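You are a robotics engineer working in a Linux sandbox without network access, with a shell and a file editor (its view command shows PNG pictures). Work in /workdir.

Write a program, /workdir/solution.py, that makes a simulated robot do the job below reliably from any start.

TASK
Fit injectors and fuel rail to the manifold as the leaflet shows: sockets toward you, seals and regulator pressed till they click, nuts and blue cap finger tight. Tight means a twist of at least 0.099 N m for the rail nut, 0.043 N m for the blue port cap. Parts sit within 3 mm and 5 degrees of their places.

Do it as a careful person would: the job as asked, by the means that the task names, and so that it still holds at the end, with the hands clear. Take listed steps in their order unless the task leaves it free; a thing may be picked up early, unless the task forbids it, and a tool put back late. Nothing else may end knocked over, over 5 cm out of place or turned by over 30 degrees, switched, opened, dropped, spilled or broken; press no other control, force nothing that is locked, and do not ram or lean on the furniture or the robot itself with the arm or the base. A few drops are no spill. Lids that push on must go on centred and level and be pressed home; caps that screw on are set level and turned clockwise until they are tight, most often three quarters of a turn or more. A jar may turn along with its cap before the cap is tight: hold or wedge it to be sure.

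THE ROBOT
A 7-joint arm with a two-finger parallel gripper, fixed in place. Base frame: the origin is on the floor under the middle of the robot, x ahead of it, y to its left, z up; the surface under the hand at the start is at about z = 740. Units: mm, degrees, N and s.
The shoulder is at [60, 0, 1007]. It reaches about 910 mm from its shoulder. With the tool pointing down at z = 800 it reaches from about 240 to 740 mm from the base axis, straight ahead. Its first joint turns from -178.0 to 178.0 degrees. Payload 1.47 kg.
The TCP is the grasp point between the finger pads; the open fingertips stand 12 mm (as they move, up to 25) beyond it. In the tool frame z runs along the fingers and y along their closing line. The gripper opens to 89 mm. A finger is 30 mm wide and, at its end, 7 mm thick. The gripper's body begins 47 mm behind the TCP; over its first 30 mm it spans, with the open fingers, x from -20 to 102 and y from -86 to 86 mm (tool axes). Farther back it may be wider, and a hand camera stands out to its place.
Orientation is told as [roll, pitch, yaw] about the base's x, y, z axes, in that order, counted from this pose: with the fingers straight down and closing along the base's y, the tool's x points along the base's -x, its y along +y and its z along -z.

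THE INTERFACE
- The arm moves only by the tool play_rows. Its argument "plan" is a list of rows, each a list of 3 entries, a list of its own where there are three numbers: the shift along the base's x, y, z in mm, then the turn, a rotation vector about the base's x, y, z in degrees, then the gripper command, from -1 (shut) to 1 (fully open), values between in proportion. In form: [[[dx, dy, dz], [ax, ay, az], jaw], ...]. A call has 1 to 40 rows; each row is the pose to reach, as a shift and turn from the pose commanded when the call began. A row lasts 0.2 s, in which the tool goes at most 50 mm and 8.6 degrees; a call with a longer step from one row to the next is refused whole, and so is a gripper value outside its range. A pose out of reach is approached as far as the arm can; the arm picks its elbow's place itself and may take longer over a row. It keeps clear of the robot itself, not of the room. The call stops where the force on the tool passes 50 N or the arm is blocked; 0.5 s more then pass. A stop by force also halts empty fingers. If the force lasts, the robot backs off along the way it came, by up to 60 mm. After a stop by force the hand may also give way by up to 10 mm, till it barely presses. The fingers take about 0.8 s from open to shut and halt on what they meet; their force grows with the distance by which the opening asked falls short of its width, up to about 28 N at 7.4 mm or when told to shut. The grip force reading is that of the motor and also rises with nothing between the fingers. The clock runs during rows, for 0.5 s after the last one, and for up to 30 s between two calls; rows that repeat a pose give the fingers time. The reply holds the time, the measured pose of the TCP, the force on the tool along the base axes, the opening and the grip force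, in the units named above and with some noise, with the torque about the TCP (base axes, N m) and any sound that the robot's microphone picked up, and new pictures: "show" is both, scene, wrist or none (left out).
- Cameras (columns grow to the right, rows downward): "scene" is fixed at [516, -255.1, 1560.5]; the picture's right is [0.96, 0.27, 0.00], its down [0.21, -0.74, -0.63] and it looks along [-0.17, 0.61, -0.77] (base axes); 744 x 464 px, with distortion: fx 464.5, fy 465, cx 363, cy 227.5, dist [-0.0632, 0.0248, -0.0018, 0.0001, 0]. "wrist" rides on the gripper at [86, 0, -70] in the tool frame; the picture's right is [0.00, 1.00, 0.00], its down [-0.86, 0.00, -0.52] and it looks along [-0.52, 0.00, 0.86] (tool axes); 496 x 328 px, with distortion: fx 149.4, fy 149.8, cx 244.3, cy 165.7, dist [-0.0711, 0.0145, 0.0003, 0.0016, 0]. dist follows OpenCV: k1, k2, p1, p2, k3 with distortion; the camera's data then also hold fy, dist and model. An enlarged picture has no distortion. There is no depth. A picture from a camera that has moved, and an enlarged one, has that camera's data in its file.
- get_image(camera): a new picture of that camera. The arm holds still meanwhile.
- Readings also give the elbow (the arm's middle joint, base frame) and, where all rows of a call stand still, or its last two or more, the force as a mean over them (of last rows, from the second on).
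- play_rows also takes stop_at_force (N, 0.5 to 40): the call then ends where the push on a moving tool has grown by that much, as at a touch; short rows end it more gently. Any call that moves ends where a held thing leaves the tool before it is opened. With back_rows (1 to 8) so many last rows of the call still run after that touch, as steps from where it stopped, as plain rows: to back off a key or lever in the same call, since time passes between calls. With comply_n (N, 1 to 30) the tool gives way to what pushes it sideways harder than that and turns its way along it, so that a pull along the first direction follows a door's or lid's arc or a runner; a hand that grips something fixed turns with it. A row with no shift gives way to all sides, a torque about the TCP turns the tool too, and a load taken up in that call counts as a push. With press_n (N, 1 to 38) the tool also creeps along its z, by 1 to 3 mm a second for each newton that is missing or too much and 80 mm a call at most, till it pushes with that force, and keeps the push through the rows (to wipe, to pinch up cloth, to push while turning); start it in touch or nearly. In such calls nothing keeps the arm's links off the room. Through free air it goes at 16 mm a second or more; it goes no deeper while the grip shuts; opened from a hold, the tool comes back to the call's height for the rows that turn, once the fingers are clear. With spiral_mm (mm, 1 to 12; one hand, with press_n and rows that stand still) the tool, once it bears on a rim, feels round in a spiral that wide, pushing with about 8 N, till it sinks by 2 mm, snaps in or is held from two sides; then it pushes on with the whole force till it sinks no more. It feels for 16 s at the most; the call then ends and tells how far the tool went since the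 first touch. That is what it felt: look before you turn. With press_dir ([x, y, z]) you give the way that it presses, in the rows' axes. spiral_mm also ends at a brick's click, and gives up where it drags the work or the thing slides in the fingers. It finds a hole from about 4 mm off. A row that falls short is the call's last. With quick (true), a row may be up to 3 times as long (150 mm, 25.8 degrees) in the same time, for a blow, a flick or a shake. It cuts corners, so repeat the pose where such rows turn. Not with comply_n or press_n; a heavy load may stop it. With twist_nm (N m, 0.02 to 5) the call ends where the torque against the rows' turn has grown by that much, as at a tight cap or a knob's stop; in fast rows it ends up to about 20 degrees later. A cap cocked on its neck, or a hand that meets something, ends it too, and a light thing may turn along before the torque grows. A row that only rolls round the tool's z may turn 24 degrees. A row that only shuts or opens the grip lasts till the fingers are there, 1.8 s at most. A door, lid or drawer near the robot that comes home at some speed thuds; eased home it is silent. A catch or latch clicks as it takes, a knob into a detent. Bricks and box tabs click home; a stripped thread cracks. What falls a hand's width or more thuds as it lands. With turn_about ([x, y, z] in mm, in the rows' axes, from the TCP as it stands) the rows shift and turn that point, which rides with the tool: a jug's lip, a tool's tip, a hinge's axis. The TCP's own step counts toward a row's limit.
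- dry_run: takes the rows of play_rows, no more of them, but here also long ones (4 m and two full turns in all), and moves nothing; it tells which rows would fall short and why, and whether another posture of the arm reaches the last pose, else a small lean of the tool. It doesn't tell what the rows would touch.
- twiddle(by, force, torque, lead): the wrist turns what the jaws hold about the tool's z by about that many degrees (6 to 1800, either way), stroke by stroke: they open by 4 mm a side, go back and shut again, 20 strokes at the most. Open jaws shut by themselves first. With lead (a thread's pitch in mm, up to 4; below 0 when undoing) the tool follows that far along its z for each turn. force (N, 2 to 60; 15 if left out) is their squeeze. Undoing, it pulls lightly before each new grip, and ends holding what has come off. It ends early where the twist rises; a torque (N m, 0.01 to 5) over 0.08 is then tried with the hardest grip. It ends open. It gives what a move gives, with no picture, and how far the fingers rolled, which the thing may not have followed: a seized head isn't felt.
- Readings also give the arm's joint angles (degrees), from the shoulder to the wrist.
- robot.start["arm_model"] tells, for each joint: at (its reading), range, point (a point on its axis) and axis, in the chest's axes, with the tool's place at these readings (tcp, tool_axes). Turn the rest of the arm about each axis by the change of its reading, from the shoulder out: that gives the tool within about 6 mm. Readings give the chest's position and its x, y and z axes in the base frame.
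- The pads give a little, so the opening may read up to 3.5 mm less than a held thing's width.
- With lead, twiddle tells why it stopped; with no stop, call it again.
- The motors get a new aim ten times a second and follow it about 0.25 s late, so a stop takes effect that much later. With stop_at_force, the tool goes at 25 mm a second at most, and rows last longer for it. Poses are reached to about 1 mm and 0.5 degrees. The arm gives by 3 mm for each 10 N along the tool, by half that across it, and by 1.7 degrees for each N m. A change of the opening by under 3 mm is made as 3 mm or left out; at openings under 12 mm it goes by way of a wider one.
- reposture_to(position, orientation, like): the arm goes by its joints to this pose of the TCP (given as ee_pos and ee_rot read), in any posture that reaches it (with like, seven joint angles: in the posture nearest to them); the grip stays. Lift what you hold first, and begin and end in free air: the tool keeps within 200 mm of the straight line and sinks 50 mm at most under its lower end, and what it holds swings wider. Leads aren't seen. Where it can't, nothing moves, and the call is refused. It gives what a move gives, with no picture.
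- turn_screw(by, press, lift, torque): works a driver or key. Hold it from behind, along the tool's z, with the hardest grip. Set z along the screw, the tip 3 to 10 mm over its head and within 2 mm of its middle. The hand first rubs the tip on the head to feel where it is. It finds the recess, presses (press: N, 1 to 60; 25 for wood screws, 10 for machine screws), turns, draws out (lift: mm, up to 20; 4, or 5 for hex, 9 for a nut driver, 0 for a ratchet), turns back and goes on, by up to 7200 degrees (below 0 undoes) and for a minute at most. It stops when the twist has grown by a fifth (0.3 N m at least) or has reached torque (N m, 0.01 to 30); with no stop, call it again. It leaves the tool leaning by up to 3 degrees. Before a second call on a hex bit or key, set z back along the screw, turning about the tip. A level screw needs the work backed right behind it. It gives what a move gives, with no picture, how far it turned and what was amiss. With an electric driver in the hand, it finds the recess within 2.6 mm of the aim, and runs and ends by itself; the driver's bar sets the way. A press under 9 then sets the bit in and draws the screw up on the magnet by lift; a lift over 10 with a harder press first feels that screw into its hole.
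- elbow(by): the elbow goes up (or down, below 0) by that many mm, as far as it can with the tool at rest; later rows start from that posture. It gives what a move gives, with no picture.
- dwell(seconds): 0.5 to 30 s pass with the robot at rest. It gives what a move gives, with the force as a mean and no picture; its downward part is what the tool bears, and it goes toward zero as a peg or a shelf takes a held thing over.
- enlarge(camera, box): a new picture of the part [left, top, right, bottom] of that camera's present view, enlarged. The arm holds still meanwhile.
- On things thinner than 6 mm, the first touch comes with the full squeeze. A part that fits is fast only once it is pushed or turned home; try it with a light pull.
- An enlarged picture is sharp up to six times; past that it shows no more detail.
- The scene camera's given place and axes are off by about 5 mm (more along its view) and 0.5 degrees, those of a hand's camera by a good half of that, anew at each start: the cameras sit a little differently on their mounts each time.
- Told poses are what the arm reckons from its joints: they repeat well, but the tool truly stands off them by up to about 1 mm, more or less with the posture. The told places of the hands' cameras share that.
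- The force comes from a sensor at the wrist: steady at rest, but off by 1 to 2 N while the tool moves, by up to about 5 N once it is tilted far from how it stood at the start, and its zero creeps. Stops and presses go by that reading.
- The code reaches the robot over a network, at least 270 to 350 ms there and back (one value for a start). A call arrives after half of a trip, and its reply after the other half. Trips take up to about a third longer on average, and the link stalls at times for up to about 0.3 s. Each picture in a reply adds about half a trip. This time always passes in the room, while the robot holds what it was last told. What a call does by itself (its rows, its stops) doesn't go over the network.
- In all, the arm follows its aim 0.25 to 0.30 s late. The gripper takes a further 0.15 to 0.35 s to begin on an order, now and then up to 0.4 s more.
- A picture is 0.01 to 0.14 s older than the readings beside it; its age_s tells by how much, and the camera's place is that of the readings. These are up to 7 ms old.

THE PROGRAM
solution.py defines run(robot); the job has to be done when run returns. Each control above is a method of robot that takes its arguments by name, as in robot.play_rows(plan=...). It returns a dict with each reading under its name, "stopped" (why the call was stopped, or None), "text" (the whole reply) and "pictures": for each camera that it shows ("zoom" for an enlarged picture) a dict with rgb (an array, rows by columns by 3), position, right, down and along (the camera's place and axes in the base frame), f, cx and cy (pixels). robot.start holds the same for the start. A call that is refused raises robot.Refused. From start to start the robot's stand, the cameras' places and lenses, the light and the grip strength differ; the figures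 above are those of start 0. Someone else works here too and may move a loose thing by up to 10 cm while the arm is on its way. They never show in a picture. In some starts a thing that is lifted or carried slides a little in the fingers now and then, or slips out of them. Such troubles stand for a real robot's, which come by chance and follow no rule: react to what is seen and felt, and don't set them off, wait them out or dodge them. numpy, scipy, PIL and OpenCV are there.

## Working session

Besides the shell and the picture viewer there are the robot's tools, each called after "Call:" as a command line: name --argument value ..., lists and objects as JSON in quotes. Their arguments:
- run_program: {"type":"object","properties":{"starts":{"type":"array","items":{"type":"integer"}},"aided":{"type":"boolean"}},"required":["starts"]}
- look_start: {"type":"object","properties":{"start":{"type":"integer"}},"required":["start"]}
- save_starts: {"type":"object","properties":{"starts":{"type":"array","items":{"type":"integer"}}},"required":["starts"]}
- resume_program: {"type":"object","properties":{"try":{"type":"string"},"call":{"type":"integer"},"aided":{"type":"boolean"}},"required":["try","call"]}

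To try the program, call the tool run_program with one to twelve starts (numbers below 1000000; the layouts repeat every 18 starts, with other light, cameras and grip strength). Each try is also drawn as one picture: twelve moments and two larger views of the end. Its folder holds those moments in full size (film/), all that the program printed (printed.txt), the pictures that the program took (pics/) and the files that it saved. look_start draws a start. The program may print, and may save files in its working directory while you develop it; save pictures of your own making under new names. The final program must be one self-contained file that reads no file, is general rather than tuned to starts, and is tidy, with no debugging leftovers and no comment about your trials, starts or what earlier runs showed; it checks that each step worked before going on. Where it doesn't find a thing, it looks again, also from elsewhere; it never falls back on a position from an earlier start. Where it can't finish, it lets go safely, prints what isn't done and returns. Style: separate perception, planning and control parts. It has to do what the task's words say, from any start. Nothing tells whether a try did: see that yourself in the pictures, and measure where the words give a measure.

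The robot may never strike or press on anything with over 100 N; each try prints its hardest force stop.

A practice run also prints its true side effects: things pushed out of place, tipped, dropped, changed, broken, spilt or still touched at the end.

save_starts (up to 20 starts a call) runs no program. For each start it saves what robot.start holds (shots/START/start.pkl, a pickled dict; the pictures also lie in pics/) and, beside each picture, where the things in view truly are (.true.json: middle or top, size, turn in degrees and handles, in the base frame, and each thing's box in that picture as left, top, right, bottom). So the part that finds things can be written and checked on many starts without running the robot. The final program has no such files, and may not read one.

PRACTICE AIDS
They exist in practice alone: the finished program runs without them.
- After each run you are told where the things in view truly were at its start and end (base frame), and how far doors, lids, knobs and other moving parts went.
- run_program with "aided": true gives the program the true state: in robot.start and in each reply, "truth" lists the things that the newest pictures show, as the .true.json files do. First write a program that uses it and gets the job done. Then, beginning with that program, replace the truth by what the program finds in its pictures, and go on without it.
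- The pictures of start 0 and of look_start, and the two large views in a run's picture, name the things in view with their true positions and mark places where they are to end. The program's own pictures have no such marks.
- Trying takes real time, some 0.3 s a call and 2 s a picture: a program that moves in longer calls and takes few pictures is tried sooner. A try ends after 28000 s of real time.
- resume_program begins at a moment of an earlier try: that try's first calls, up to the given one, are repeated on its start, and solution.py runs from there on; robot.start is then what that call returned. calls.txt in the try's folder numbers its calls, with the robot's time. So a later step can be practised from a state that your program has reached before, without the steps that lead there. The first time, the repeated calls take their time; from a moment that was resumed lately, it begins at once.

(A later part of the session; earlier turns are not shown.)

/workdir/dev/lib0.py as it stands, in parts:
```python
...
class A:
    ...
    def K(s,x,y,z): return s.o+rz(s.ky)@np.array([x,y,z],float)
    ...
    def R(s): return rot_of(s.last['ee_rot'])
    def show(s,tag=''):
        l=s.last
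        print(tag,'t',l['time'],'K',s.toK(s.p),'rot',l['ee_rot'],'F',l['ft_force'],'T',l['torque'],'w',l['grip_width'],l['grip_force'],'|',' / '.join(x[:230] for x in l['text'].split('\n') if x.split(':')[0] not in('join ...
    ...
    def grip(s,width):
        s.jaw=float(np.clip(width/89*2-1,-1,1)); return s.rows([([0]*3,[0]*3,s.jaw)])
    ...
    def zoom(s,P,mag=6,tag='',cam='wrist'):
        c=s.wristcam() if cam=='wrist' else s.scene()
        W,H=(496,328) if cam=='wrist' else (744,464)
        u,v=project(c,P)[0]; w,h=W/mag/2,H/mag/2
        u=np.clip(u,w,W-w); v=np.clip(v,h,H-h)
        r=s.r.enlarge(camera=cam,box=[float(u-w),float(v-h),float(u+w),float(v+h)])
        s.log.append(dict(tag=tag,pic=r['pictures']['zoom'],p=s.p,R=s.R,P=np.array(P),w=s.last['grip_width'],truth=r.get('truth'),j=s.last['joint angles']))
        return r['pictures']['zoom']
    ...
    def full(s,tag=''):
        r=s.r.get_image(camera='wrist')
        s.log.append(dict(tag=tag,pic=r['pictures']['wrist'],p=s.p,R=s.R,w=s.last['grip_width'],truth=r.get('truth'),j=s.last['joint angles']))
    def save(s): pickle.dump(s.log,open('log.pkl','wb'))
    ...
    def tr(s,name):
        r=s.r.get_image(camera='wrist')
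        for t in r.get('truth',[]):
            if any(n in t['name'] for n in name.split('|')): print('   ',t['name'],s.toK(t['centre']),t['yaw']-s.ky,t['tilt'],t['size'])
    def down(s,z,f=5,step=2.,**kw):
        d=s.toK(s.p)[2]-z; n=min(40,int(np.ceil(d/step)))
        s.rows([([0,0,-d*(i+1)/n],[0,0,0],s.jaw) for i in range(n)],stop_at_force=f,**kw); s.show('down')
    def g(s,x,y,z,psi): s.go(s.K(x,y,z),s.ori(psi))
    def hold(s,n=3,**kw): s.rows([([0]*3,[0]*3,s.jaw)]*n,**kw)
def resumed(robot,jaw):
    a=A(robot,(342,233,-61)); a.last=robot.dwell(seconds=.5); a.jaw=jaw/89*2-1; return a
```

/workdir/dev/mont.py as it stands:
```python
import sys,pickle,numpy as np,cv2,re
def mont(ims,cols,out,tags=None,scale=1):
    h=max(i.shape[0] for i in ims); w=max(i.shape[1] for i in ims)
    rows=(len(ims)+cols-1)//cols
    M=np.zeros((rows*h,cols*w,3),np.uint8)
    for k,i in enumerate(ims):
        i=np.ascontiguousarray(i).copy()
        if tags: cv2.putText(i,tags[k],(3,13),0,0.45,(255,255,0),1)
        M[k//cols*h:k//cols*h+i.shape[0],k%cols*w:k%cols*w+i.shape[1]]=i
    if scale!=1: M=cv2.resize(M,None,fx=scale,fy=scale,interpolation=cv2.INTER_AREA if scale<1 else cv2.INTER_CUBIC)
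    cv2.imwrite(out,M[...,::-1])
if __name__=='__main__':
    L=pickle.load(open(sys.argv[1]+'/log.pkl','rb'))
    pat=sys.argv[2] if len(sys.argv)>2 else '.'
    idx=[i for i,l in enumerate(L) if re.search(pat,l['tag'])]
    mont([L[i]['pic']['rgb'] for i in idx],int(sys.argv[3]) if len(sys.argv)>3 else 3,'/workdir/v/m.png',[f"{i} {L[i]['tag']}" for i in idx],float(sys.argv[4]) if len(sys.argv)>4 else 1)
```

Call:
resume_program --try "008_start0" --call 78 --aided true

```text
start 0: the program ran to its end; ended at 403 s after 136 calls; force stops 0; side effects: none; picture: runs/009_start0/film.png
truly, at the start (base frame, mm): yellow injector middle [233.0, 475.0, 790.0], turned -61.0 degrees; yellow injector middle [277.0, 499.0, 790.0], turned -61.0 degrees; yellow injector middle [321.0, 524.0, 790.0], turned -61.0 degrees; yellow injector middle [365.0, 548.0, 790.0], turned -61.0 degrees; rail spacer middle [553.0, 116.0, 769.0], turned -61.0 degrees; rail spacer middle [597.0, 140.0, 769.0], turned -61.0 degrees; red fuel rail middle [342.0, 233.0, 777.0], turned -61.0 degrees; black injector seal middle [267.0, 429.0, 760.0], turned -61.0 degrees; black injector seal middle [311.0, 453.0, 760.0], turned -61.0 degrees; black injector seal middle [354.0, 477.0, 760.0], turned -61.0 degrees; black injector seal middle [398.0, 501.0, 760.0], turned -61.0 degrees; rail nut middle [467.0, 66.0, 759.0], turned -61.0 degrees; rail nut middle [511.0, 90.0, 759.0], turned -61.0 degrees; pressure regulator middle [603.0, 78.0, 780.0], turned -61.0 degrees; blue port cap middle [522.0, 38.0, 761.0], turned -61.0 degrees
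truly, at the end (base frame, mm): yellow injector middle [385.0, 305.0, 842.0], turned -61.0 degrees; yellow injector middle [344.0, 379.0, 842.0], turned -61.0 degrees; yellow injector middle [425.0, 232.0, 842.0], turned -61.0 degrees; yellow injector middle [466.0, 158.0, 842.0], turned -61.0 degrees; rail spacer middle [393.0, 357.0, 875.0], turned -60.0 degrees; rail spacer middle [474.0, 210.0, 875.0], turned -62.0 degrees; red fuel rail middle [342.0, 233.0, 777.0], turned -61.0 degrees; black injector seal middle [391.0, 309.0, 818.0], turned -61.0 degrees; black injector seal middle [350.0, 382.0, 818.0], turned 119.0 degrees; black injector seal middle [431.0, 235.0, 818.0], turned 119.0 degrees; black injector seal middle [472.0, 161.0, 818.0], turned -61.0 degrees; rail nut middle [467.0, 66.0, 759.0], turned -61.0 degrees; rail nut middle [511.0, 90.0, 759.0], turned -61.0 degrees; pressure regulator middle [603.0, 78.0, 780.0], turned -61.0 degrees; blue port cap middle [522.0, 38.0, 761.0], turned -61.0 degrees; inlet manifold middle [437.0, 286.0, 830.0], turned -61.0 degrees
1, 0.0, -150.6] F [0.1, 0.6, 0.4] T [-0.12, 0.01, -0.01] w 20.4 27.7 | stopped in row 18: the force on the tool changed by as much as was asked; the commanded pose now lies on the row's line, as far along as the tool got
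down t 325.3 K [-263.42  180.09   63.  ] rot [0.0, 0.0, -151.0] F [0.1, 0.6, 0.0] T [-0.11, 0.0, -0.01] w 33.6 0.0 | 
grip t 327.0 K [-263.51  180.14   63.3 ] rot [0.0, 0.0, -151.0] F [0.3, 0.7, 0.1] T [-0.14, 0.01, -0.01] w 20.4 27.6 | mean force: [0.2, 0.62, -0.01]
down t 339.1 K [125.74  77.91 115.6 ] rot [-0.1, 0.5, -151.0] F [1.1, 0.9, 1.1] T [-0.07, -0.05, -0.01] w 20.4 27.9 | stopped in row 18: the force on the tool changed by as much as was asked; the commanded pose now lies on the row's line, as far along as the tool got
down t 352.4 K [204.3  128.69  38.8 ] rot [0.2, -0.1, -150.9] F [0.4, 0.5, 0.0] T [-0.1, 0.04, -0.01] w 33.6 0.1 | 
grip t 354.1 K [204.8  128.75  39.2 ] rot [0.0, 0.0, -150.8] F [0.2, 0.5, 0.0] T [-0.11, 0.01, -0.01] w 18.1 28.1 | mean force: [0.28, 0.57, 0.06]
down t 368.7 K [-83.71 105.17 145.  ] rot [0.3, 0.1, -151.2] F [1.2, 1.1, 0.8] T [-0.05, 0.02, -0.01] w 18.1 28.1 | stopped in row 35: the force on the tool changed by as much as was asked; the commanded pose now lies on the row's line, as far along as the tool got
down t 383.4 K [204.64 178.58  39.  ] rot [-0.2, 0.2, -150.6] F [0.3, 0.4, -0.1] T [-0.1, 0.02, 0.0] w 30.0 0.1 | 
grip t 385.1 K [204.64 178.58  39.2 ] rot [-0.2, 0.2, -150.6] F [0.1, 0.5, -0.1] T [-0.11, 0.0, 0.0] w 18.1 28.0 | mean force: [0.27, 0.53, 0.02]
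down t 398.5 K [ 84.64 105.26 145.3 ] rot [-0.1, 0.1, -151.0] F [0.5, 0.6, 0.3] T [-0.09, 0.03, -0.01] w 18.1 27.8 | stopped in row 33: the force on the tool changed by as much as was asked; the commanded pose now lies on the row's line, as far along as the tool got
    yellow injector [-42.13  72.51  88.  ] 0.0 0 [21.0, 34.0, 68.0]
    yellow injector [-126.72   72.53   88.  ] 0.0 0 [21.0, 34.0, 68.0]
    yellow injector [41.11 72.11 88.  ] 0.0 0 [21.0, 34.0, 68.0]
    yellow injector [125.71  72.09  88.  ] 0.0 0 [21.0, 34.0, 68.0]
    rail spacer [-83.73 104.72 121.  ] 1.0 0 [18.0, 18.0, 30.0]
    rail spacer [ 84.11 104.3  121.  ] -1.0 0 [18.0, 18.0, 30.0]
    black injector seal [-42.72  79.7   64.  ] 0.0 0 [22.0, 22.0, 12.0]
    black injector seal [41.4  78.81 64.  ] 180.0 0 [22.0, 22.0, 12.0]
    black injector seal [126.    78.79  64.  ] 0.0 0 [22.0, 22.0, 12.0]
    inlet manifold [ -0.3  108.78  76.  ] 0.0 0 [312.0, 132.0, 153.0]
```

```bash
cd /workdir; cut -c1-170 runs/009_start0/printed.txt | sed 's/stopped in row.*/STOP/; s/mean force[^]]*]//'; python3 dev/mont.py runs/009_start0 . 6 0.6; tail -1 runs/009_start0/calls.txt
```

```text
down t 133.1 K [-205.91   78.81   30.6 ] rot [-0.1, 0.2, 118.9] F [-0.1, 0.4, 0.4] T [-0.07, -0.01, -0.01] w 33.6 0.1 | 
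grip t 134.9 K [-206.09   78.91   31.1 ] rot [-0.1, 0.1, 118.9] F [-0.1, 0.1, 0.9] T [-0.04, 0.01, -0.01] w 18.8 3.0 | 
down t 149.6 K [-125.73   79.07   90.3 ] rot [-0.1, 0.1, -61.0] F [0.0, 0.6, 1.0] T [-0.12, 0.0, -0.01] w 22.0 11.7 | STOP
down t 156.6 K [-125.03   78.68   95.3 ] rot [-0.1, 0.1, -61.0] F [-0.1, 0.3, 0.7] T [-0.09, 0.01, 0.0] w 0.0 21.4 | STOP
press10 t 158.6 K [-125.33   78.96   95.  ] rot [0.1, 0.1, -61.0] F [-2.1, -2.7, 10.7] T [-0.17, 0.04, 0.0] w 0.0 21.9 | 
press20 t 160.4 K [-125.14   78.28   93.7 ] rot [0.2, 0.1, -61.0] F [-5.1, -5.8, 20.5] T [-0.23, 0.13, -0.01] w 0.0 22.0 |  / heard: snap
lift [-0.8 -1.2 19. ]
down t 177.6 K [-207.05  128.94   30.5 ] rot [-0.2, -0.1, 118.8] F [0.0, 0.6, 0.1] T [-0.1, 0.01, -0.01] w 34.0 0.0 | 
grip t 179.3 K [-207.08  129.08   31.  ] rot [-0.3, -0.1, 118.8] F [0.0, 0.4, 0.5] T [-0.1, 0.01, -0.01] w 19.2 2.6 | 
down t 193.9 K [42.26 78.1  90.3 ] rot [0.0, 0.0, -61.1] F [0.0, 0.2, 0.7] T [-0.08, -0.01, -0.01] w 22.0 10.7 | STOP
down t 200.8 K [42.   78.25 95.1 ] rot [0.0, 0.0, -61.1] F [0.2, 0.7, 0.4] T [-0.12, 0.0, -0.01] w 0.0 21.9 | STOP
press10 t 202.6 K [42.11 78.65 94.8 ] rot [0.2, 0.0, -61.1] F [-2.4, -1.6, 10.7] T [-0.17, 0.07, -0.01] w 0.0 22.1 | 
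press20 t 204.6 K [42.55 78.4  94.1 ] rot [0.2, 0.0, -61.1] F [-7.2, -4.5, 21.5] T [-0.23, 0.18, -0.02] w 0.0 21.9 |  / heard: snap
lift [-2.   0.4 18.8]
down t 221.6 K [-206.91  179.52   30.8 ] rot [-0.1, 0.0, 118.9] F [0.1, 0.6, -0.1] T [-0.09, 0.01, -0.01] w 34.0 0.0 | 
grip t 223.1 K [-207.    179.57   31.3 ] rot [-0.1, -0.1, 118.9] F [0.1, 0.5, 0.3] T [-0.09, 0.0, -0.01] w 19.2 2.5 | 
down t 237.7 K [125.77  77.55  90.4 ] rot [-0.4, -0.2, 118.8] F [0.2, 0.4, 0.4] T [-0.09, 0.03, 0.0] w 22.0 11.2 | STOP
down t 245.0 K [125.46  77.61  95.3 ] rot [0.3, 0.1, 118.8] F [-0.1, 0.5, 0.8] T [-0.09, -0.01, 0.0] w 0.0 22.0 | STOP
press10 t 246.8 K [125.26  78.29  95.  ] rot [0.3, 0.1, 118.8] F [-4.7, -1.0, 10.7] T [-0.16, 0.13, -0.01] w 0.0 22.0 | 
press20 t 248.7 K [125.16  78.11  94.8 ] rot [-0.1, 0.2, 118.8] F [-6.1, -2.0, 20.6] T [-0.2, 0.17, -0.01] w 0.0 22.9 | 
press30 t 250.6 K [125.14  77.67  94.  ] rot [-0.2, 0.3, 118.8] F [-8.6, -3.3, 28.3] T [-0.23, 0.24, -0.01] w 0.0 21.9 |  / heard: snap
lift [-2.9 -1.2 14.2]
down t 268.6 K [-263.22   79.59   63.  ] rot [0.1, 0.0, -150.9] F [0.2, 0.6, 0.1] T [-0.11, 0.02, -0.01] w 34.0 0.0 | 
grip t 270.2 K [-263.08   79.63   63.2 ] rot [0.1, 0.0, -150.9] F [0.3, 0.6, 0.2] T [-0.12, 0.03, -0.01] w 20.4 28.1 | 
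down t 281.0 K [-125.5    79.28  115.2 ] rot [0.0, 0.0, -151.0] F [0.4, 0.9, 1.0] T [-0.13, -0.02, -0.01] w 20.4 27.9 | STOP
down t 295.9 K [-263.31  129.95   63.2 ] rot [0.0, 0.0, -151.1] F [0.2, 0.7, 0.1] T [-0.13, 0.02, 0.01] w 33.6 0.1 | 
grip t 297.6 K [-263.4  130.    63.5] rot [0.0, 0.0, -151.1] F [0.2, 0.6, 0.3] T [-0.12, 0.01, 0.0] w 20.4 28.1 | 
down t 309.4 K [ 41.78  79.29 115.6 ] rot [-0.1, 0.0, -150.6] F [0.1, 0.6, 0.4] T [-0.12, 0.01, -0.01] w 20.4 27.7 | STOP
down t 325.3 K [-263.42  180.09   63.  ] rot [0.0, 0.0, -151.0] F [0.1, 0.6, 0.0] T [-0.11, 0.0, -0.01] w 33.6 0.0 | 
grip t 327.0 K [-263.51  180.14   63.3 ] rot [0.0, 0.0, -151.0] F [0.3, 0.7, 0.1] T [-0.14, 0.01, -0.01] w 20.4 27.6 | 
down t 339.1 K [125.74  77.91 115.6 ] rot [-0.1, 0.5, -151.0] F [1.1, 0.9, 1.1] T [-0.07, -0.05, -0.01] w 20.4 27.9 | STOP
down t 352.4 K [204.3  128.69  38.8 ] rot [0.2, -0.1, -150.9] F [0.4, 0.5, 0.0] T [-0.1, 0.04, -0.01] w 33.6 0.1 | 
grip t 354.1 K [204.8  128.75  39.2 ] rot [0.0, 0.0, -150.8] F [0.2, 0.5, 0.0] T [-0.11, 0.01, -0.01] w 18.1 28.1 | 
down t 368.7 K [-83.71 105.17 145.  ] rot [0.3, 0.1, -151.2] F [1.2, 1.1, 0.8] T [-0.05, 0.02, -0.01] w 18.1 28.1 | STOP
down t 383.4 K [204.64 178.58  39.  ] rot [-0.2, 0.2, -150.6] F [0.3, 0.4, -0.1] T [-0.1, 0.02, 0.0] w 30.0 0.1 | 
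grip t 385.1 K [204.64 178.58  39.2 ] rot [-0.2, 0.2, -150.6] F [0.1, 0.5, -0.1] T [-0.11, 0.0, 0.0] w 18.1 28.0 | 
down t 398.5 K [ 84.64 105.26 145.3 ] rot [-0.1, 0.1, -151.0] F [0.5, 0.6, 0.3] T [-0.09, 0.03, -0.01] w 18.1 27.8 | STOP
    yellow injector [-42.13  72.51  88.  ] 0.0 0 [21.0, 34.0, 68.0]
    yellow injector [-126.72   72.53   88.  ] 0.0 0 [21.0, 34.0, 68.0]
    yellow injector [41.11 72.11 88.  ] 0.0 0 [21.0, 34.0, 68.0]
    yellow injector [125.71  72.09  88.  ] 0.0 0 [21.0, 34.0, 68.0]
    rail spacer [-83.73 104.72 121.  ] 1.0 0 [18.0, 18.0, 30.0]
    rail spacer [ 84.11 104.3  121.  ] -1.0 0 [18.0, 18.0, 30.0]
    black injector seal [-42.72  79.7   64.  ] 0.0 0 [22.0, 22.0, 12.0]
    black injector seal [41.4  78.81 64.  ] 180.0 0 [22.0, 22.0, 12.0]
    black injector seal [126.    78.79  64.  ] 0.0 0 [22.0, 22.0, 12.0]
    inlet manifold [ -0.3  108.78  76.  ] 0.0 0 [312.0, 132.0, 153.0]
214 402.4 s get_image
```

View /workdir/v/m.png

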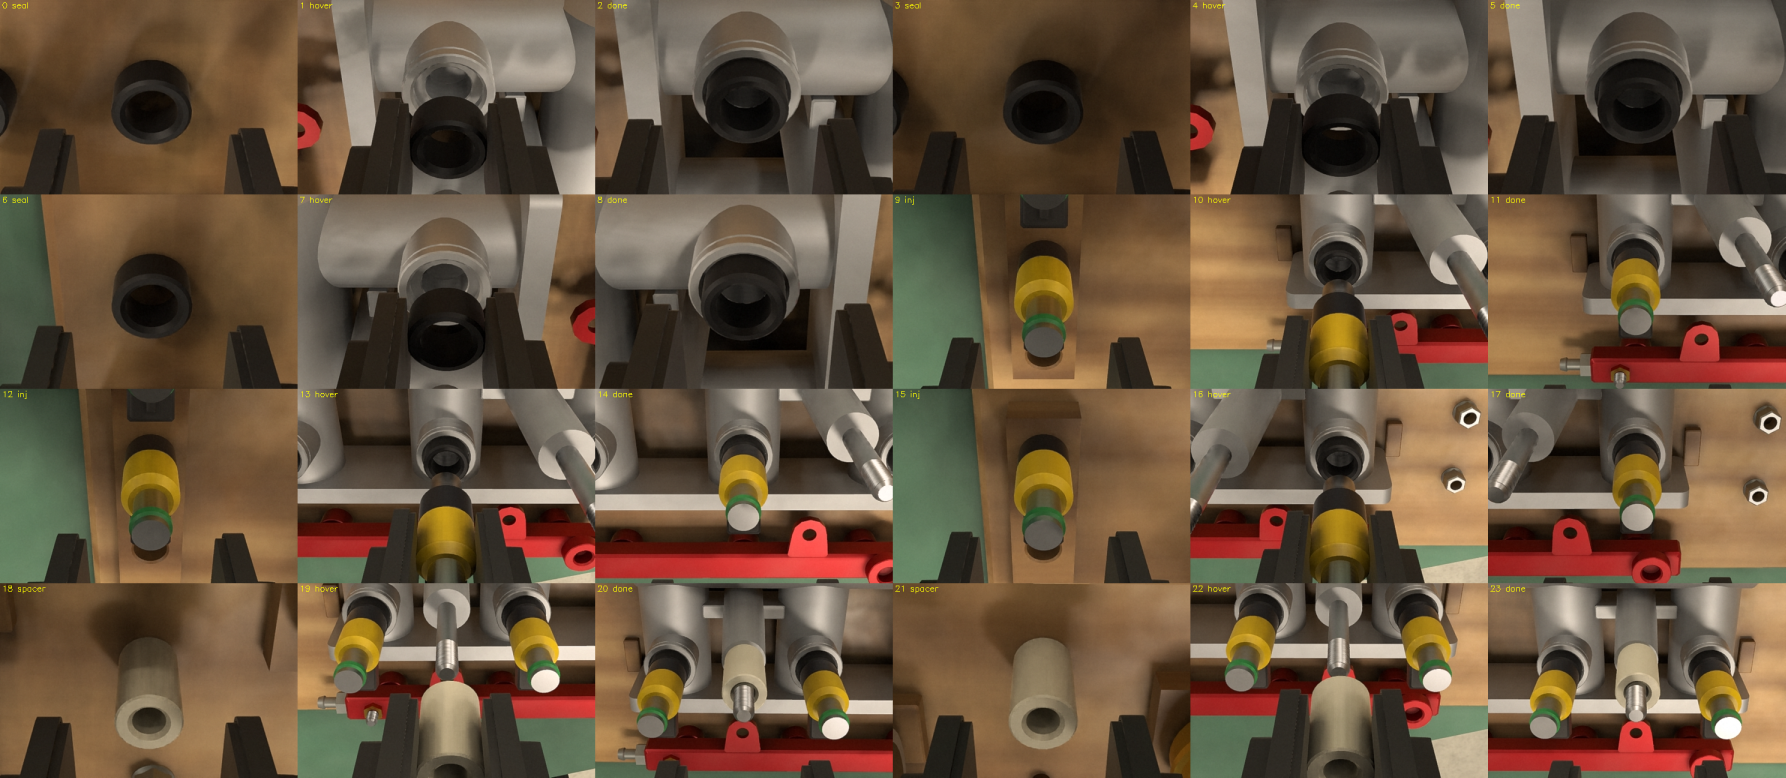

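```bash
cd /workdir
cat > dev/e7.py <<'E'
def run(robot):
    a=resumed(robot,30); Z=np.zeros(3)
    a.grip(36)
    a.g(0,-13,230,0); a.g(0,-13,110,0); a.zoom(a.K(84,0,33),3,'rail'); a.zoom(a.K(136,-13,40),4,'socket'); a.g(0,-13,66,0); a.down(36); a.grip(0); a.hold(); a.show('grip')
    a.zoom(a.K(84,0,33),3,'railgrip')
    a.g(0,-13,70,0); a.show('lift'); a.g(0,-13,210,0); a.hold(); a.show('up'); a.zoom(a.p+a.R@[75,-10,3],2.5,'held'); a.full('held'); a.zoom(a.p,2.5,'held','scene'); a.tr('red')
    a.g(0.3,78.4,210,0); a.g(0.3,78.4,168,0); a.hold(); a.show('hover'); a.zoom(a.K(84,100,160),4,'hover'); a.zoom(a.K(0,78,130),3,'hover','scene')
    a.down(135,8,1.); a.tr('red'); a.zoom(a.K(84,100,145),4,'in')
    for f in (10,20,30):
        a.hold(4,press_n=f); a.show(f'press{f}')
    a.grip(36); a.show('open'); a.g(0.3,78.4,230,0); a.tr('red|inj|manif'); a.zoom(a.K(0,78,130),3,'done','scene'); a.zoom(a.K(84,100,145),5,'done'); a.zoom(a.K(136,78,150),5,'socket')
    a.g(206.6,27.5,230,90); a.grip(26); a.g(206.6,27.5,60,90); a.zoom(a.K(206.6,27.5,6),6,'nut'); a.down(28); a.grip(0); a.show('grip')
    a.g(206.6,27.5,230,90); a.zoom(a.p+a.R@[0,0,22],6,'held'); a.g(84.3,104.3,230,90); a.g(84.3,104.3,190,90); a.zoom(a.K(84,104,158),6,'hover'); a.down(160,4,1.); a.zoom(a.K(84,104,155),6,'on'); a.tr('nut')
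    a.save()
E
cat dev/lib0.py dev/e7.py > solution.py
```

```text
(no output)
```

Call:
resume_program --try "009_start0" --call 214 --aided true

```text
start 0: the program ran to its end; ended at 479 s after 50 calls; force stops 0; side effects: rail nut is still touched; picture: runs/010_start0/film.png
truly, at the start (base frame, mm): yellow injector middle [233.0, 475.0, 790.0], turned -61.0 degrees; yellow injector middle [277.0, 499.0, 790.0], turned -61.0 degrees; yellow injector middle [321.0, 524.0, 790.0], turned -61.0 degrees; yellow injector middle [365.0, 548.0, 790.0], turned -61.0 degrees; rail spacer middle [553.0, 116.0, 769.0], turned -61.0 degrees; rail spacer middle [597.0, 140.0, 769.0], turned -61.0 degrees; red fuel rail middle [342.0, 233.0, 777.0], turned -61.0 degrees; black injector seal middle [267.0, 429.0, 760.0], turned -61.0 degrees; black injector seal middle [311.0, 453.0, 760.0], turned -61.0 degrees; black injector seal middle [354.0, 477.0, 760.0], turned -61.0 degrees; black injector seal middle [398.0, 501.0, 760.0], turned -61.0 degrees; rail nut middle [467.0, 66.0, 759.0], turned -61.0 degrees; rail nut middle [511.0, 90.0, 759.0], turned -61.0 degrees; pressure regulator middle [603.0, 78.0, 780.0], turned -61.0 degrees; blue port cap middle [522.0, 38.0, 761.0], turned -61.0 degrees
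truly, at the end (base frame, mm): yellow injector middle [385.0, 305.0, 842.0], turned -61.0 degrees; yellow injector middle [345.0, 379.0, 842.0], turned -61.0 degrees; yellow injector middle [425.0, 232.0, 842.0], turned -61.0 degrees; yellow injector middle [466.0, 158.0, 842.0], turned -61.0 degrees; rail spacer middle [393.0, 357.0, 875.0], turned -60.0 degrees; rail spacer middle [474.0, 210.0, 875.0], turned -62.0 degrees; red fuel rail middle [422.0, 278.0, 886.0], turned -61.0 degrees; black injector seal middle [391.0, 308.0, 818.0], turned -61.0 degrees; black injector seal middle [350.0, 382.0, 818.0], turned 119.0 degrees; black injector seal middle [431.0, 235.0, 818.0], turned 119.0 degrees; black injector seal middle [472.0, 161.0, 818.0], turned -61.0 degrees; rail nut middle [474.0, 211.0, 908.0], turned -61.0 degrees; rail nut middle [511.0, 90.0, 759.0], turned -61.0 degrees; pressure regulator middle [603.0, 78.0, 780.0], turned -61.0 degrees; blue port cap middle [522.0, 38.0, 761.0], turned -61.0 degrees; inlet manifold middle [438.0, 286.0, 830.0], turned -61.0 degrees
l rail [ -0.48  -0.87 197.  ] 0.0 0 [312.0, 50.0, 46.0]
hover t 433.3 K [  0.09  77.93 168.7 ] rot [-0.1, 0.0, 119.0] F [0.3, 0.6, -2.8] T [-0.13, 0.04, 0.0] w 20.0 27.7 | mean force: [0.33, 0.68, -2.69]
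down t 441.1 K [  0.2   78.32 145.6 ] rot [-0.1, 0.0, 119.0] F [0.2, 0.6, -2.5] T [-0.13, 0.01, -0.02] w 20.0 27.8 | stopped in row 29: the force on the tool changed by as much as was asked; the commanded pose now lies on the row's line, as far along as the tool got
    red fuel rail [ -1.06  90.91 132.  ] 0.0 0 [312.0, 50.0, 46.0]
press10 t 444.0 K [ -0.05  78.92 145.5 ] rot [-0.3, 0.0, 118.9] F [-2.5, -1.7, 8.2] T [-0.23, 0.09, -0.07] w 20.0 28.1 | mean force: [-2.2, -1.62, 6.99]
press20 t 445.7 K [ -0.15  79.55 145.4 ] rot [-0.3, 0.0, 118.9] F [-6.1, -4.3, 18.1] T [-0.29, 0.27, -0.13] w 20.0 27.9 | mean force: [-5.33, -3.43, 15.99]
press30 t 447.4 K [ -0.15  79.55 145.3 ] rot [-0.4, 0.1, 118.8] F [-10.9, -6.1, 27.9] T [-0.33, 0.36, -0.13] w 20.0 28.0 | mean force: [-10.18, -5.79, 26.16]
open t 449.8 K [ -0.07  79.5  145.3 ] rot [-0.3, 0.1, 118.8] F [0.2, 0.5, -0.1] T [-0.1, 0.02, 0.0] w 35.6 0.0 | mean force: [-0.08, 0.5, -0.57]
    yellow injector [-42.13  72.51  88.  ] 0.0 0 [21.0, 34.0, 68.0]
    yellow injector [-126.72   72.53   88.  ] 0.0 0 [21.0, 34.0, 68.0]
    yellow injector [41.11 72.11 88.  ] 0.0 0 [21.0, 34.0, 68.0]
    yellow injector [125.71  72.09  88.  ] 0.0 0 [21.0, 34.0, 68.0]
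    red fuel rail [ -0.57  91.79 132.  ] 0.0 0 [312.0, 50.0, 46.0]
    black injector seal [-42.72  79.7   64.  ] 0.0 0 [22.0, 22.0, 12.0]
    black injector seal [-126.44   79.23   64.  ] 180.0 0 [22.0, 22.0, 12.0]
    black injector seal [41.4  78.81 64.  ] 180.0 0 [22.0, 22.0, 12.0]
    black injector seal [126.    78.79  64.  ] 0.0 0 [22.0, 22.0, 12.0]
    inlet manifold [ -0.3  108.78  76.  ] 0.0 0 [312.0, 132.0, 153.0]
down t 465.4 K [206.29  26.86  28.3 ] rot [0.0, -0.1, -151.2] F [0.7, 0.3, -0.2] T [-0.08, 0.07, -0.01] w 25.6 0.0 | 
grip t 467.0 K [206.29  27.08  28.4 ] rot [0.0, 0.0, -150.9] F [0.4, 0.5, 0.0] T [-0.12, 0.03, 0.0] w 12.7 27.9 | mean force: [0.3, 0.57, 0.04]
down t 477.4 K [ 84.05 103.99 177.1 ] rot [0.1, -0.1, -150.9] F [0.4, 1.0, 0.2] T [-0.14, 0.06, 0.0] w 12.7 28.2 | stopped in row 15: the force on the tool changed by as much as was asked; the commanded pose now lies on the row's line, as far along as the tool got
    rail nut [ 83.24 104.78 154.  ] 0.0 0 [13.0, 15.0, 11.0]
    rail nut [207.    78.48   5.  ] 0.0 0 [13.0, 15.0, 11.0]
```

```bash
cd /workdir; cat > dev/pr.sh <<'E'
cut -c1-${2:-220} runs/$1/printed.txt | sed 's/stopped in row.*/STOP/; s/mean force[^]]*]//'
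E
sh dev/pr.sh 010_start0; python3 dev/mont.py runs/010_start0 . 4 0.65; tail -1 runs/010_start0/calls.txt
```

```text
down t 417.4 K [ -0.19 -12.93  36.6 ] rot [0.1, 0.0, 119.0] F [0.4, 0.4, -0.1] T [-0.08, 0.04, -0.01] w 36.0 0.0 | 
grip t 420.5 K [ -0.25 -13.24  36.5 ] rot [0.1, 0.0, 119.0] F [-0.3, 0.5, -0.3] T [-0.05, 0.09, 0.0] w 20.0 28.1 | 
lift t 422.4 K [  0.4  -12.68  69.9 ] rot [0.1, 0.0, 119.0] F [0.2, 0.6, -3.0] T [-0.11, 0.02, -0.02] w 20.0 27.0 | 
up t 425.9 K [  0.21 -13.03 210.2 ] rot [-0.1, -0.1, 119.0] F [0.1, 0.5, -2.7] T [-0.11, 0.0, -0.01] w 20.0 28.4 | 
    red fuel rail [ -0.48  -0.87 197.  ] 0.0 0 [312.0, 50.0, 46.0]
hover t 433.3 K [  0.09  77.93 168.7 ] rot [-0.1, 0.0, 119.0] F [0.3, 0.6, -2.8] T [-0.13, 0.04, 0.0] w 20.0 27.7 | 
down t 441.1 K [  0.2   78.32 145.6 ] rot [-0.1, 0.0, 119.0] F [0.2, 0.6, -2.5] T [-0.13, 0.01, -0.02] w 20.0 27.8 | STOP
    red fuel rail [ -1.06  90.91 132.  ] 0.0 0 [312.0, 50.0, 46.0]
press10 t 444.0 K [ -0.05  78.92 145.5 ] rot [-0.3, 0.0, 118.9] F [-2.5, -1.7, 8.2] T [-0.23, 0.09, -0.07] w 20.0 28.1 | 
press20 t 445.7 K [ -0.15  79.55 145.4 ] rot [-0.3, 0.0, 118.9] F [-6.1, -4.3, 18.1] T [-0.29, 0.27, -0.13] w 20.0 27.9 | 
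press30 t 447.4 K [ -0.15  79.55 145.3 ] rot [-0.4, 0.1, 118.8] F [-10.9, -6.1, 27.9] T [-0.33, 0.36, -0.13] w 20.0 28.0 | 
open t 449.8 K [ -0.07  79.5  145.3 ] rot [-0.3, 0.1, 118.8] F [0.2, 0.5, -0.1] T [-0.1, 0.02, 0.0] w 35.6 0.0 | 
    yellow injector [-42.13  72.51  88.  ] 0.0 0 [21.0, 34.0, 68.0]
    yellow injector [-126.72   72.53   88.  ] 0.0 0 [21.0, 34.0, 68.0]
    yellow injector [41.11 72.11 88.  ] 0.0 0 [21.0, 34.0, 68.0]
    yellow injector [125.71  72.09  88.  ] 0.0 0 [21.0, 34.0, 68.0]
    red fuel rail [ -0.57  91.79 132.  ] 0.0 0 [312.0, 50.0, 46.0]
    black injector seal [-42.72  79.7   64.  ] 0.0 0 [22.0, 22.0, 12.0]
    black injector seal [-126.44   79.23   64.  ] 180.0 0 [22.0, 22.0, 12.0]
    black injector seal [41.4  78.81 64.  ] 180.0 0 [22.0, 22.0, 12.0]
    black injector seal [126.    78.79  64.  ] 0.0 0 [22.0, 22.0, 12.0]
    inlet manifold [ -0.3  108.78  76.  ] 0.0 0 [312.0, 132.0, 153.0]
down t 465.4 K [206.29  26.86  28.3 ] rot [0.0, -0.1, -151.2] F [0.7, 0.3, -0.2] T [-0.08, 0.07, -0.01] w 25.6 0.0 | 
grip t 467.0 K [206.29  27.08  28.4 ] rot [0.0, 0.0, -150.9] F [0.4, 0.5, 0.0] T [-0.12, 0.03, 0.0] w 12.7 27.9 | 
down t 477.4 K [ 84.05 103.99 177.1 ] rot [0.1, -0.1, -150.9] F [0.4, 1.0, 0.2] T [-0.14, 0.06, 0.0] w 12.7 28.2 | STOP
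    rail nut [ 83.24 104.78 154.  ] 0.0 0 [13.0, 15.0, 11.0]
    rail nut [207.    78.48   5.  ] 0.0 0 [13.0, 15.0, 11.0]
264 478.4 s get_image
```

View /workdir/v/m.png

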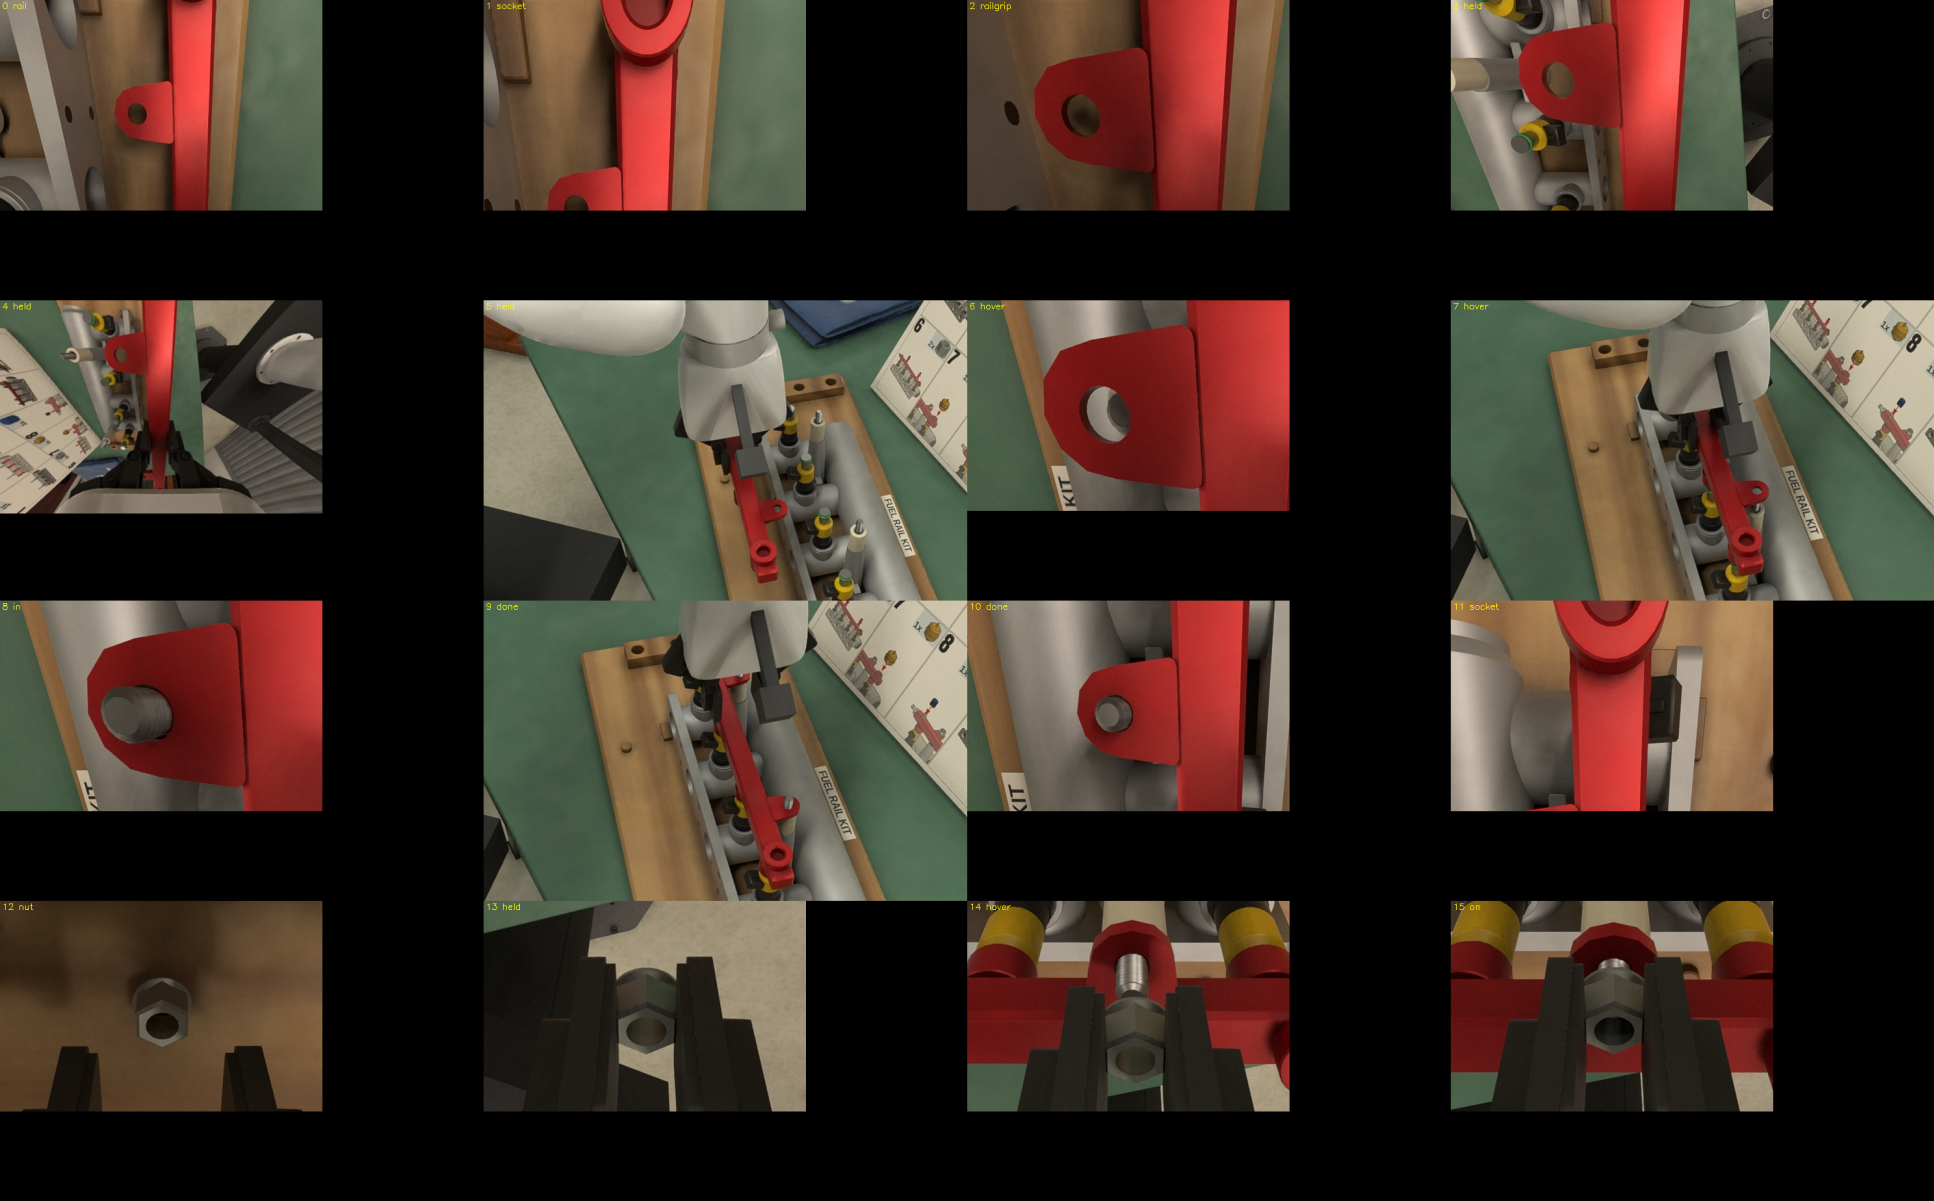

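```bash
cd /workdir
cat > dev/e8.py <<'E'
def run(robot):
    a=resumed(robot,0); Z=np.zeros(3)
    def tw(**kw):
        a.last=robot.twiddle(**kw); a.show('tw'); print(a.last['text'].split('chest axes')[1][-900:]); print(a.last['joint angles'])
    for i in range(4):
        tw(by=720,force=15,torque=0.15,lead=1.25); a.zoom(a.K(84,104,150),6,'tw'); a.tr('nut')
        if 'twist' in a.last['text']: break
    a.jaw=26/89*2-1; a.hold(1); a.g(84.3,104.3,230,90); a.zoom(a.K(84,104,150),6,'done')
    a.grip(50); a.g(262.3,153,230,90); a.g(262.3,153,100,90); a.zoom(a.K(262,153,30),5,'reg'); a.zoom(a.K(262,153,30),6,'reg','scene')
    a.down(48); a.grip(0); a.show('grip'); a.g(262.3,153,100,90); a.show('lift'); a.g(262.3,153,240,90); a.zoom(a.p+a.R@[0,0,25],4,'held'); a.zoom(a.p+a.R@[0,0,25],6,'held','scene')
    a.g(137,77.8,240,90); a.g(137,77.8,212,90); a.zoom(a.K(137,78,160),5,'hover'); a.zoom(a.K(137,78,160),6,'hover','scene')
    a.save()
E
cat dev/lib0.py dev/e8.py > solution.py
```

```text
(no output)
```

Call:
resume_program --try "010_start0" --call 264 --aided true

```text
start 0: the program ran to its end; ended at 675 s after 32 calls; force stops 0; side effects: regulator is still touched; picture: runs/011_start0/film.png
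truly, at the start (base frame, mm): yellow injector middle [233.0, 475.0, 790.0], turned -61.0 degrees; yellow injector middle [277.0, 499.0, 790.0], turned -61.0 degrees; yellow injector middle [321.0, 524.0, 790.0], turned -61.0 degrees; yellow injector middle [365.0, 548.0, 790.0], turned -61.0 degrees; rail spacer middle [553.0, 116.0, 769.0], turned -61.0 degrees; rail spacer middle [597.0, 140.0, 769.0], turned -61.0 degrees; red fuel rail middle [342.0, 233.0, 777.0], turned -61.0 degrees; black injector seal middle [267.0, 429.0, 760.0], turned -61.0 degrees; black injector seal middle [311.0, 453.0, 760.0], turned -61.0 degrees; black injector seal middle [354.0, 477.0, 760.0], turned -61.0 degrees; black injector seal middle [398.0, 501.0, 760.0], turned -61.0 degrees; rail nut middle [467.0, 66.0, 759.0], turned -61.0 degrees; rail nut middle [511.0, 90.0, 759.0], turned -61.0 degrees; pressure regulator middle [603.0, 78.0, 780.0], turned -61.0 degrees; blue port cap middle [522.0, 38.0, 761.0], turned -61.0 degrees
truly, at the end (base frame, mm): yellow injector middle [385.0, 305.0, 842.0], turned -61.0 degrees; yellow injector middle [345.0, 379.0, 842.0], turned -61.0 degrees; yellow injector middle [425.0, 232.0, 842.0], turned -61.0 degrees; yellow injector middle [466.0, 158.0, 842.0], turned -61.0 degrees; rail spacer middle [393.0, 357.0, 875.0], turned -60.0 degrees; rail spacer middle [474.0, 210.0, 875.0], turned -62.0 degrees; red fuel rail middle [422.0, 278.0, 886.0], turned -61.0 degrees; black injector seal middle [391.0, 308.0, 818.0], turned -61.0 degrees; black injector seal middle [350.0, 382.0, 818.0], turned 119.0 degrees; black injector seal middle [431.0, 235.0, 818.0], turned 119.0 degrees; black injector seal middle [472.0, 161.0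, 818.0], turned -61.0 degrees; rail nut middle [474.0, 211.0, 900.0], turned -69.0 degrees; rail nut middle [511.0, 90.0, 759.0], turned -61.0 degrees; pressure regulator middle [476.0, 151.0, 944.0], turned -61.0 degrees; blue port cap middle [522.0, 38.0, 761.0], turned -61.0 degrees; inlet manifold middle [438.0, 286.0, 830.0], turned -61.0 degrees
tw t 528.8 K [ 83.98 104.48 173.6 ] rot [0.3, -0.3, -151.8] F [0.5, 0.9, -0.2] T [-0.15, 0.06, 0.0] w 21.1 0.1 | mean force: [0.44, 0.78, -0.07] / fingers rolled: 720.0 / strokes: 6
: [[1.0, 0.0, 0.0], [0.0, 1.0, 0.0], [0.0, 0.0, 1.0]]
fingers rolled: 720.0
strokes: 6
[13.1, 1.7, 14.0, 121.7, -0.8, 56.9, -0.6]
    rail nut [ 83.24 104.78 151.  ] 0.0 0 [13.0, 15.0, 11.0]
    rail nut [207.    78.48   5.  ] 0.0 0 [13.0, 15.0, 11.0]
tw t 579.5 K [ 83.66 104.32 170.  ] rot [1.0, -0.1, -152.3] F [0.3, 0.7, -0.1] T [-0.13, 0.03, -0.01] w 21.1 0.1 | mean force: [0.39, 0.82, -0.11] / fingers rolled: 720.0 / strokes: 6
: [[1.0, 0.0, 0.0], [0.0, 1.0, 0.0], [0.0, 0.0, 1.0]]
fingers rolled: 720.0
strokes: 6
[13.5, 1.8, 14.0, 122.2, -1.8, 56.2, 0.7]
    rail nut [ 83.24 104.78 149.  ] -1.0 0 [13.0, 15.0, 11.0]
    rail nut [207.    78.48   5.  ] 0.0 0 [13.0, 15.0, 11.0]
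tw t 631.0 K [ 83.72 104.63 167.  ] rot [1.1, 0.1, -152.3] F [0.6, 0.6, 0.1] T [-0.12, 0.08, 0.0] w 21.1 0.1 | mean force: [0.48, 0.56, 0.02] / fingers rolled: 720.0 / strokes: 6
: [[1.0, 0.0, 0.0], [0.0, 1.0, 0.0], [0.0, 0.0, 1.0]]
fingers rolled: 720.0
strokes: 6
[13.8, 1.9, 13.7, 122.7, -1.8, 55.3, 0.9]
    rail nut [ 83.24 104.78 146.  ] -1.0 0 [13.0, 15.0, 11.0]
    rail nut [207.    78.48   5.  ] 0.0 0 [13.0, 15.0, 11.0]
tw t 645.2 K [ 83.91 104.76 167.  ] rot [0.7, 0.6, -158.4] F [0.6, 0.9, 0.0] T [-0.16, 0.08, 0.0] w 21.1 0.0 | mean force: [0.63, 0.91, -0.08] / fingers rolled: 1.0 / strokes: 2 / stopped: the twist at the wrist rose to the torque asked for
: [[1.0, 0.0, 0.0], [0.0, 1.0, 0.0], [0.0, 0.0, 1.0]]
fingers rolled: 1.0
strokes: 2
stopped: the twist at the wrist rose to the torque asked for
[13.7, 1.7, 13.6, 123.1, -1.4, 54.8, 6.6]
    rail nut [ 83.24 104.78 146.  ] -8.0 0 [13.0, 15.0, 11.0]
    rail nut [207.    78.48   5.  ] 0.0 0 [13.0, 15.0, 11.0]
down t 663.7 K [262.15 153.22  48.1 ] rot [-0.2, -0.1, -151.0] F [0.3, 0.8, -0.1] T [-0.14, 0.03, 0.01] w 50.4 0.1 | 
grip t 665.7 K [262.16 153.44  48.4 ] rot [-0.2, 0.0, -151.0] F [0.1, 0.8, 0.2] T [-0.1, 0.02, 0.0] w 35.1 27.8 | mean force: [0.32, 0.81, -0.01]
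lift t 667.2 K [261.92 153.   100.3 ] rot [-0.2, -0.1, -151.0] F [0.4, 0.8, -0.9] T [-0.15, 0.04, 0.0] w 35.1 27.7 |
```

```bash
cd /workdir; python3 dev/mont.py runs/011_start0 . 3 0.75; tail -1 runs/011_start0/calls.txt; head -c 2500 runs/011_start0/printed.txt
```

```text
296 674.5 s enlarge
tw t 528.8 K [ 83.98 104.48 173.6 ] rot [0.3, -0.3, -151.8] F [0.5, 0.9, -0.2] T [-0.15, 0.06, 0.0] w 21.1 0.1 | mean force: [0.44, 0.78, -0.07] / fingers rolled: 720.0 / strokes: 6
: [[1.0, 0.0, 0.0], [0.0, 1.0, 0.0], [0.0, 0.0, 1.0]]
fingers rolled: 720.0
strokes: 6
[13.1, 1.7, 14.0, 121.7, -0.8, 56.9, -0.6]
    rail nut [ 83.24 104.78 151.  ] 0.0 0 [13.0, 15.0, 11.0]
    rail nut [207.    78.48   5.  ] 0.0 0 [13.0, 15.0, 11.0]
tw t 579.5 K [ 83.66 104.32 170.  ] rot [1.0, -0.1, -152.3] F [0.3, 0.7, -0.1] T [-0.13, 0.03, -0.01] w 21.1 0.1 | mean force: [0.39, 0.82, -0.11] / fingers rolled: 720.0 / strokes: 6
: [[1.0, 0.0, 0.0], [0.0, 1.0, 0.0], [0.0, 0.0, 1.0]]
fingers rolled: 720.0
strokes: 6
[13.5, 1.8, 14.0, 122.2, -1.8, 56.2, 0.7]
    rail nut [ 83.24 104.78 149.  ] -1.0 0 [13.0, 15.0, 11.0]
    rail nut [207.    78.48   5.  ] 0.0 0 [13.0, 15.0, 11.0]
tw t 631.0 K [ 83.72 104.63 167.  ] rot [1.1, 0.1, -152.3] F [0.6, 0.6, 0.1] T [-0.12, 0.08, 0.0] w 21.1 0.1 | mean force: [0.48, 0.56, 0.02] / fingers rolled: 720.0 / strokes: 6
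: [[1.0, 0.0, 0.0], [0.0, 1.0, 0.0], [0.0, 0.0, 1.0]]
fingers rolled: 720.0
strokes: 6
[13.8, 1.9, 13.7, 122.7, -1.8, 55.3, 0.9]
    rail nut [ 83.24 104.78 146.  ] -1.0 0 [13.0, 15.0, 11.0]
    rail nut [207.    78.48   5.  ] 0.0 0 [13.0, 15.0, 11.0]
tw t 645.2 K [ 83.91 104.76 167.  ] rot [0.7, 0.6, -158.4] F [0.6, 0.9, 0.0] T [-0.16, 0.08, 0.0] w 21.1 0.0 | mean force: [0.63, 0.91, -0.08] / fingers rolled: 1.0 / strokes: 2 / stopped: the twist at the wrist rose to the torque asked for
: [[1.0, 0.0, 0.0], [0.0, 1.0, 0.0], [0.0, 0.0, 1.0]]
fingers rolled: 1.0
strokes: 2
stopped: the twist at the wrist rose to the torque asked for
[13.7, 1.7, 13.6, 123.1, -1.4, 54.8, 6.6]
    rail nut [ 83.24 104.78 146.  ] -8.0 0 [13.0, 15.0, 11.0]
    rail nut [207.    78.48   5.  ] 0.0 0 [13.0, 15.0, 11.0]
down t 663.7 K [262.15 153.22  48.1 ] rot [-0.2, -0.1, -151.0] F [0.3, 0.8, -0.1] T [-0.14, 0.03, 0.01] w 50.4 0.1 | 
grip t 665.7 K [262.16 153.44  48.4 ] rot [-0.2, 0.0, -151.0] F [0.1, 0.8, 0.2] T [-0.1, 0.02, 0.0] w 35.1 27.8 | mean force: [0.32, 0.81, -0.01]
lift t 667.2 K [261.92 153.   100.3 ] rot [-0.2, -0.1, -151.0] F [0.4, 0.8, -0.9] T [-0.15, 0.04, 0.0] w 35.1 27.7 | 
```

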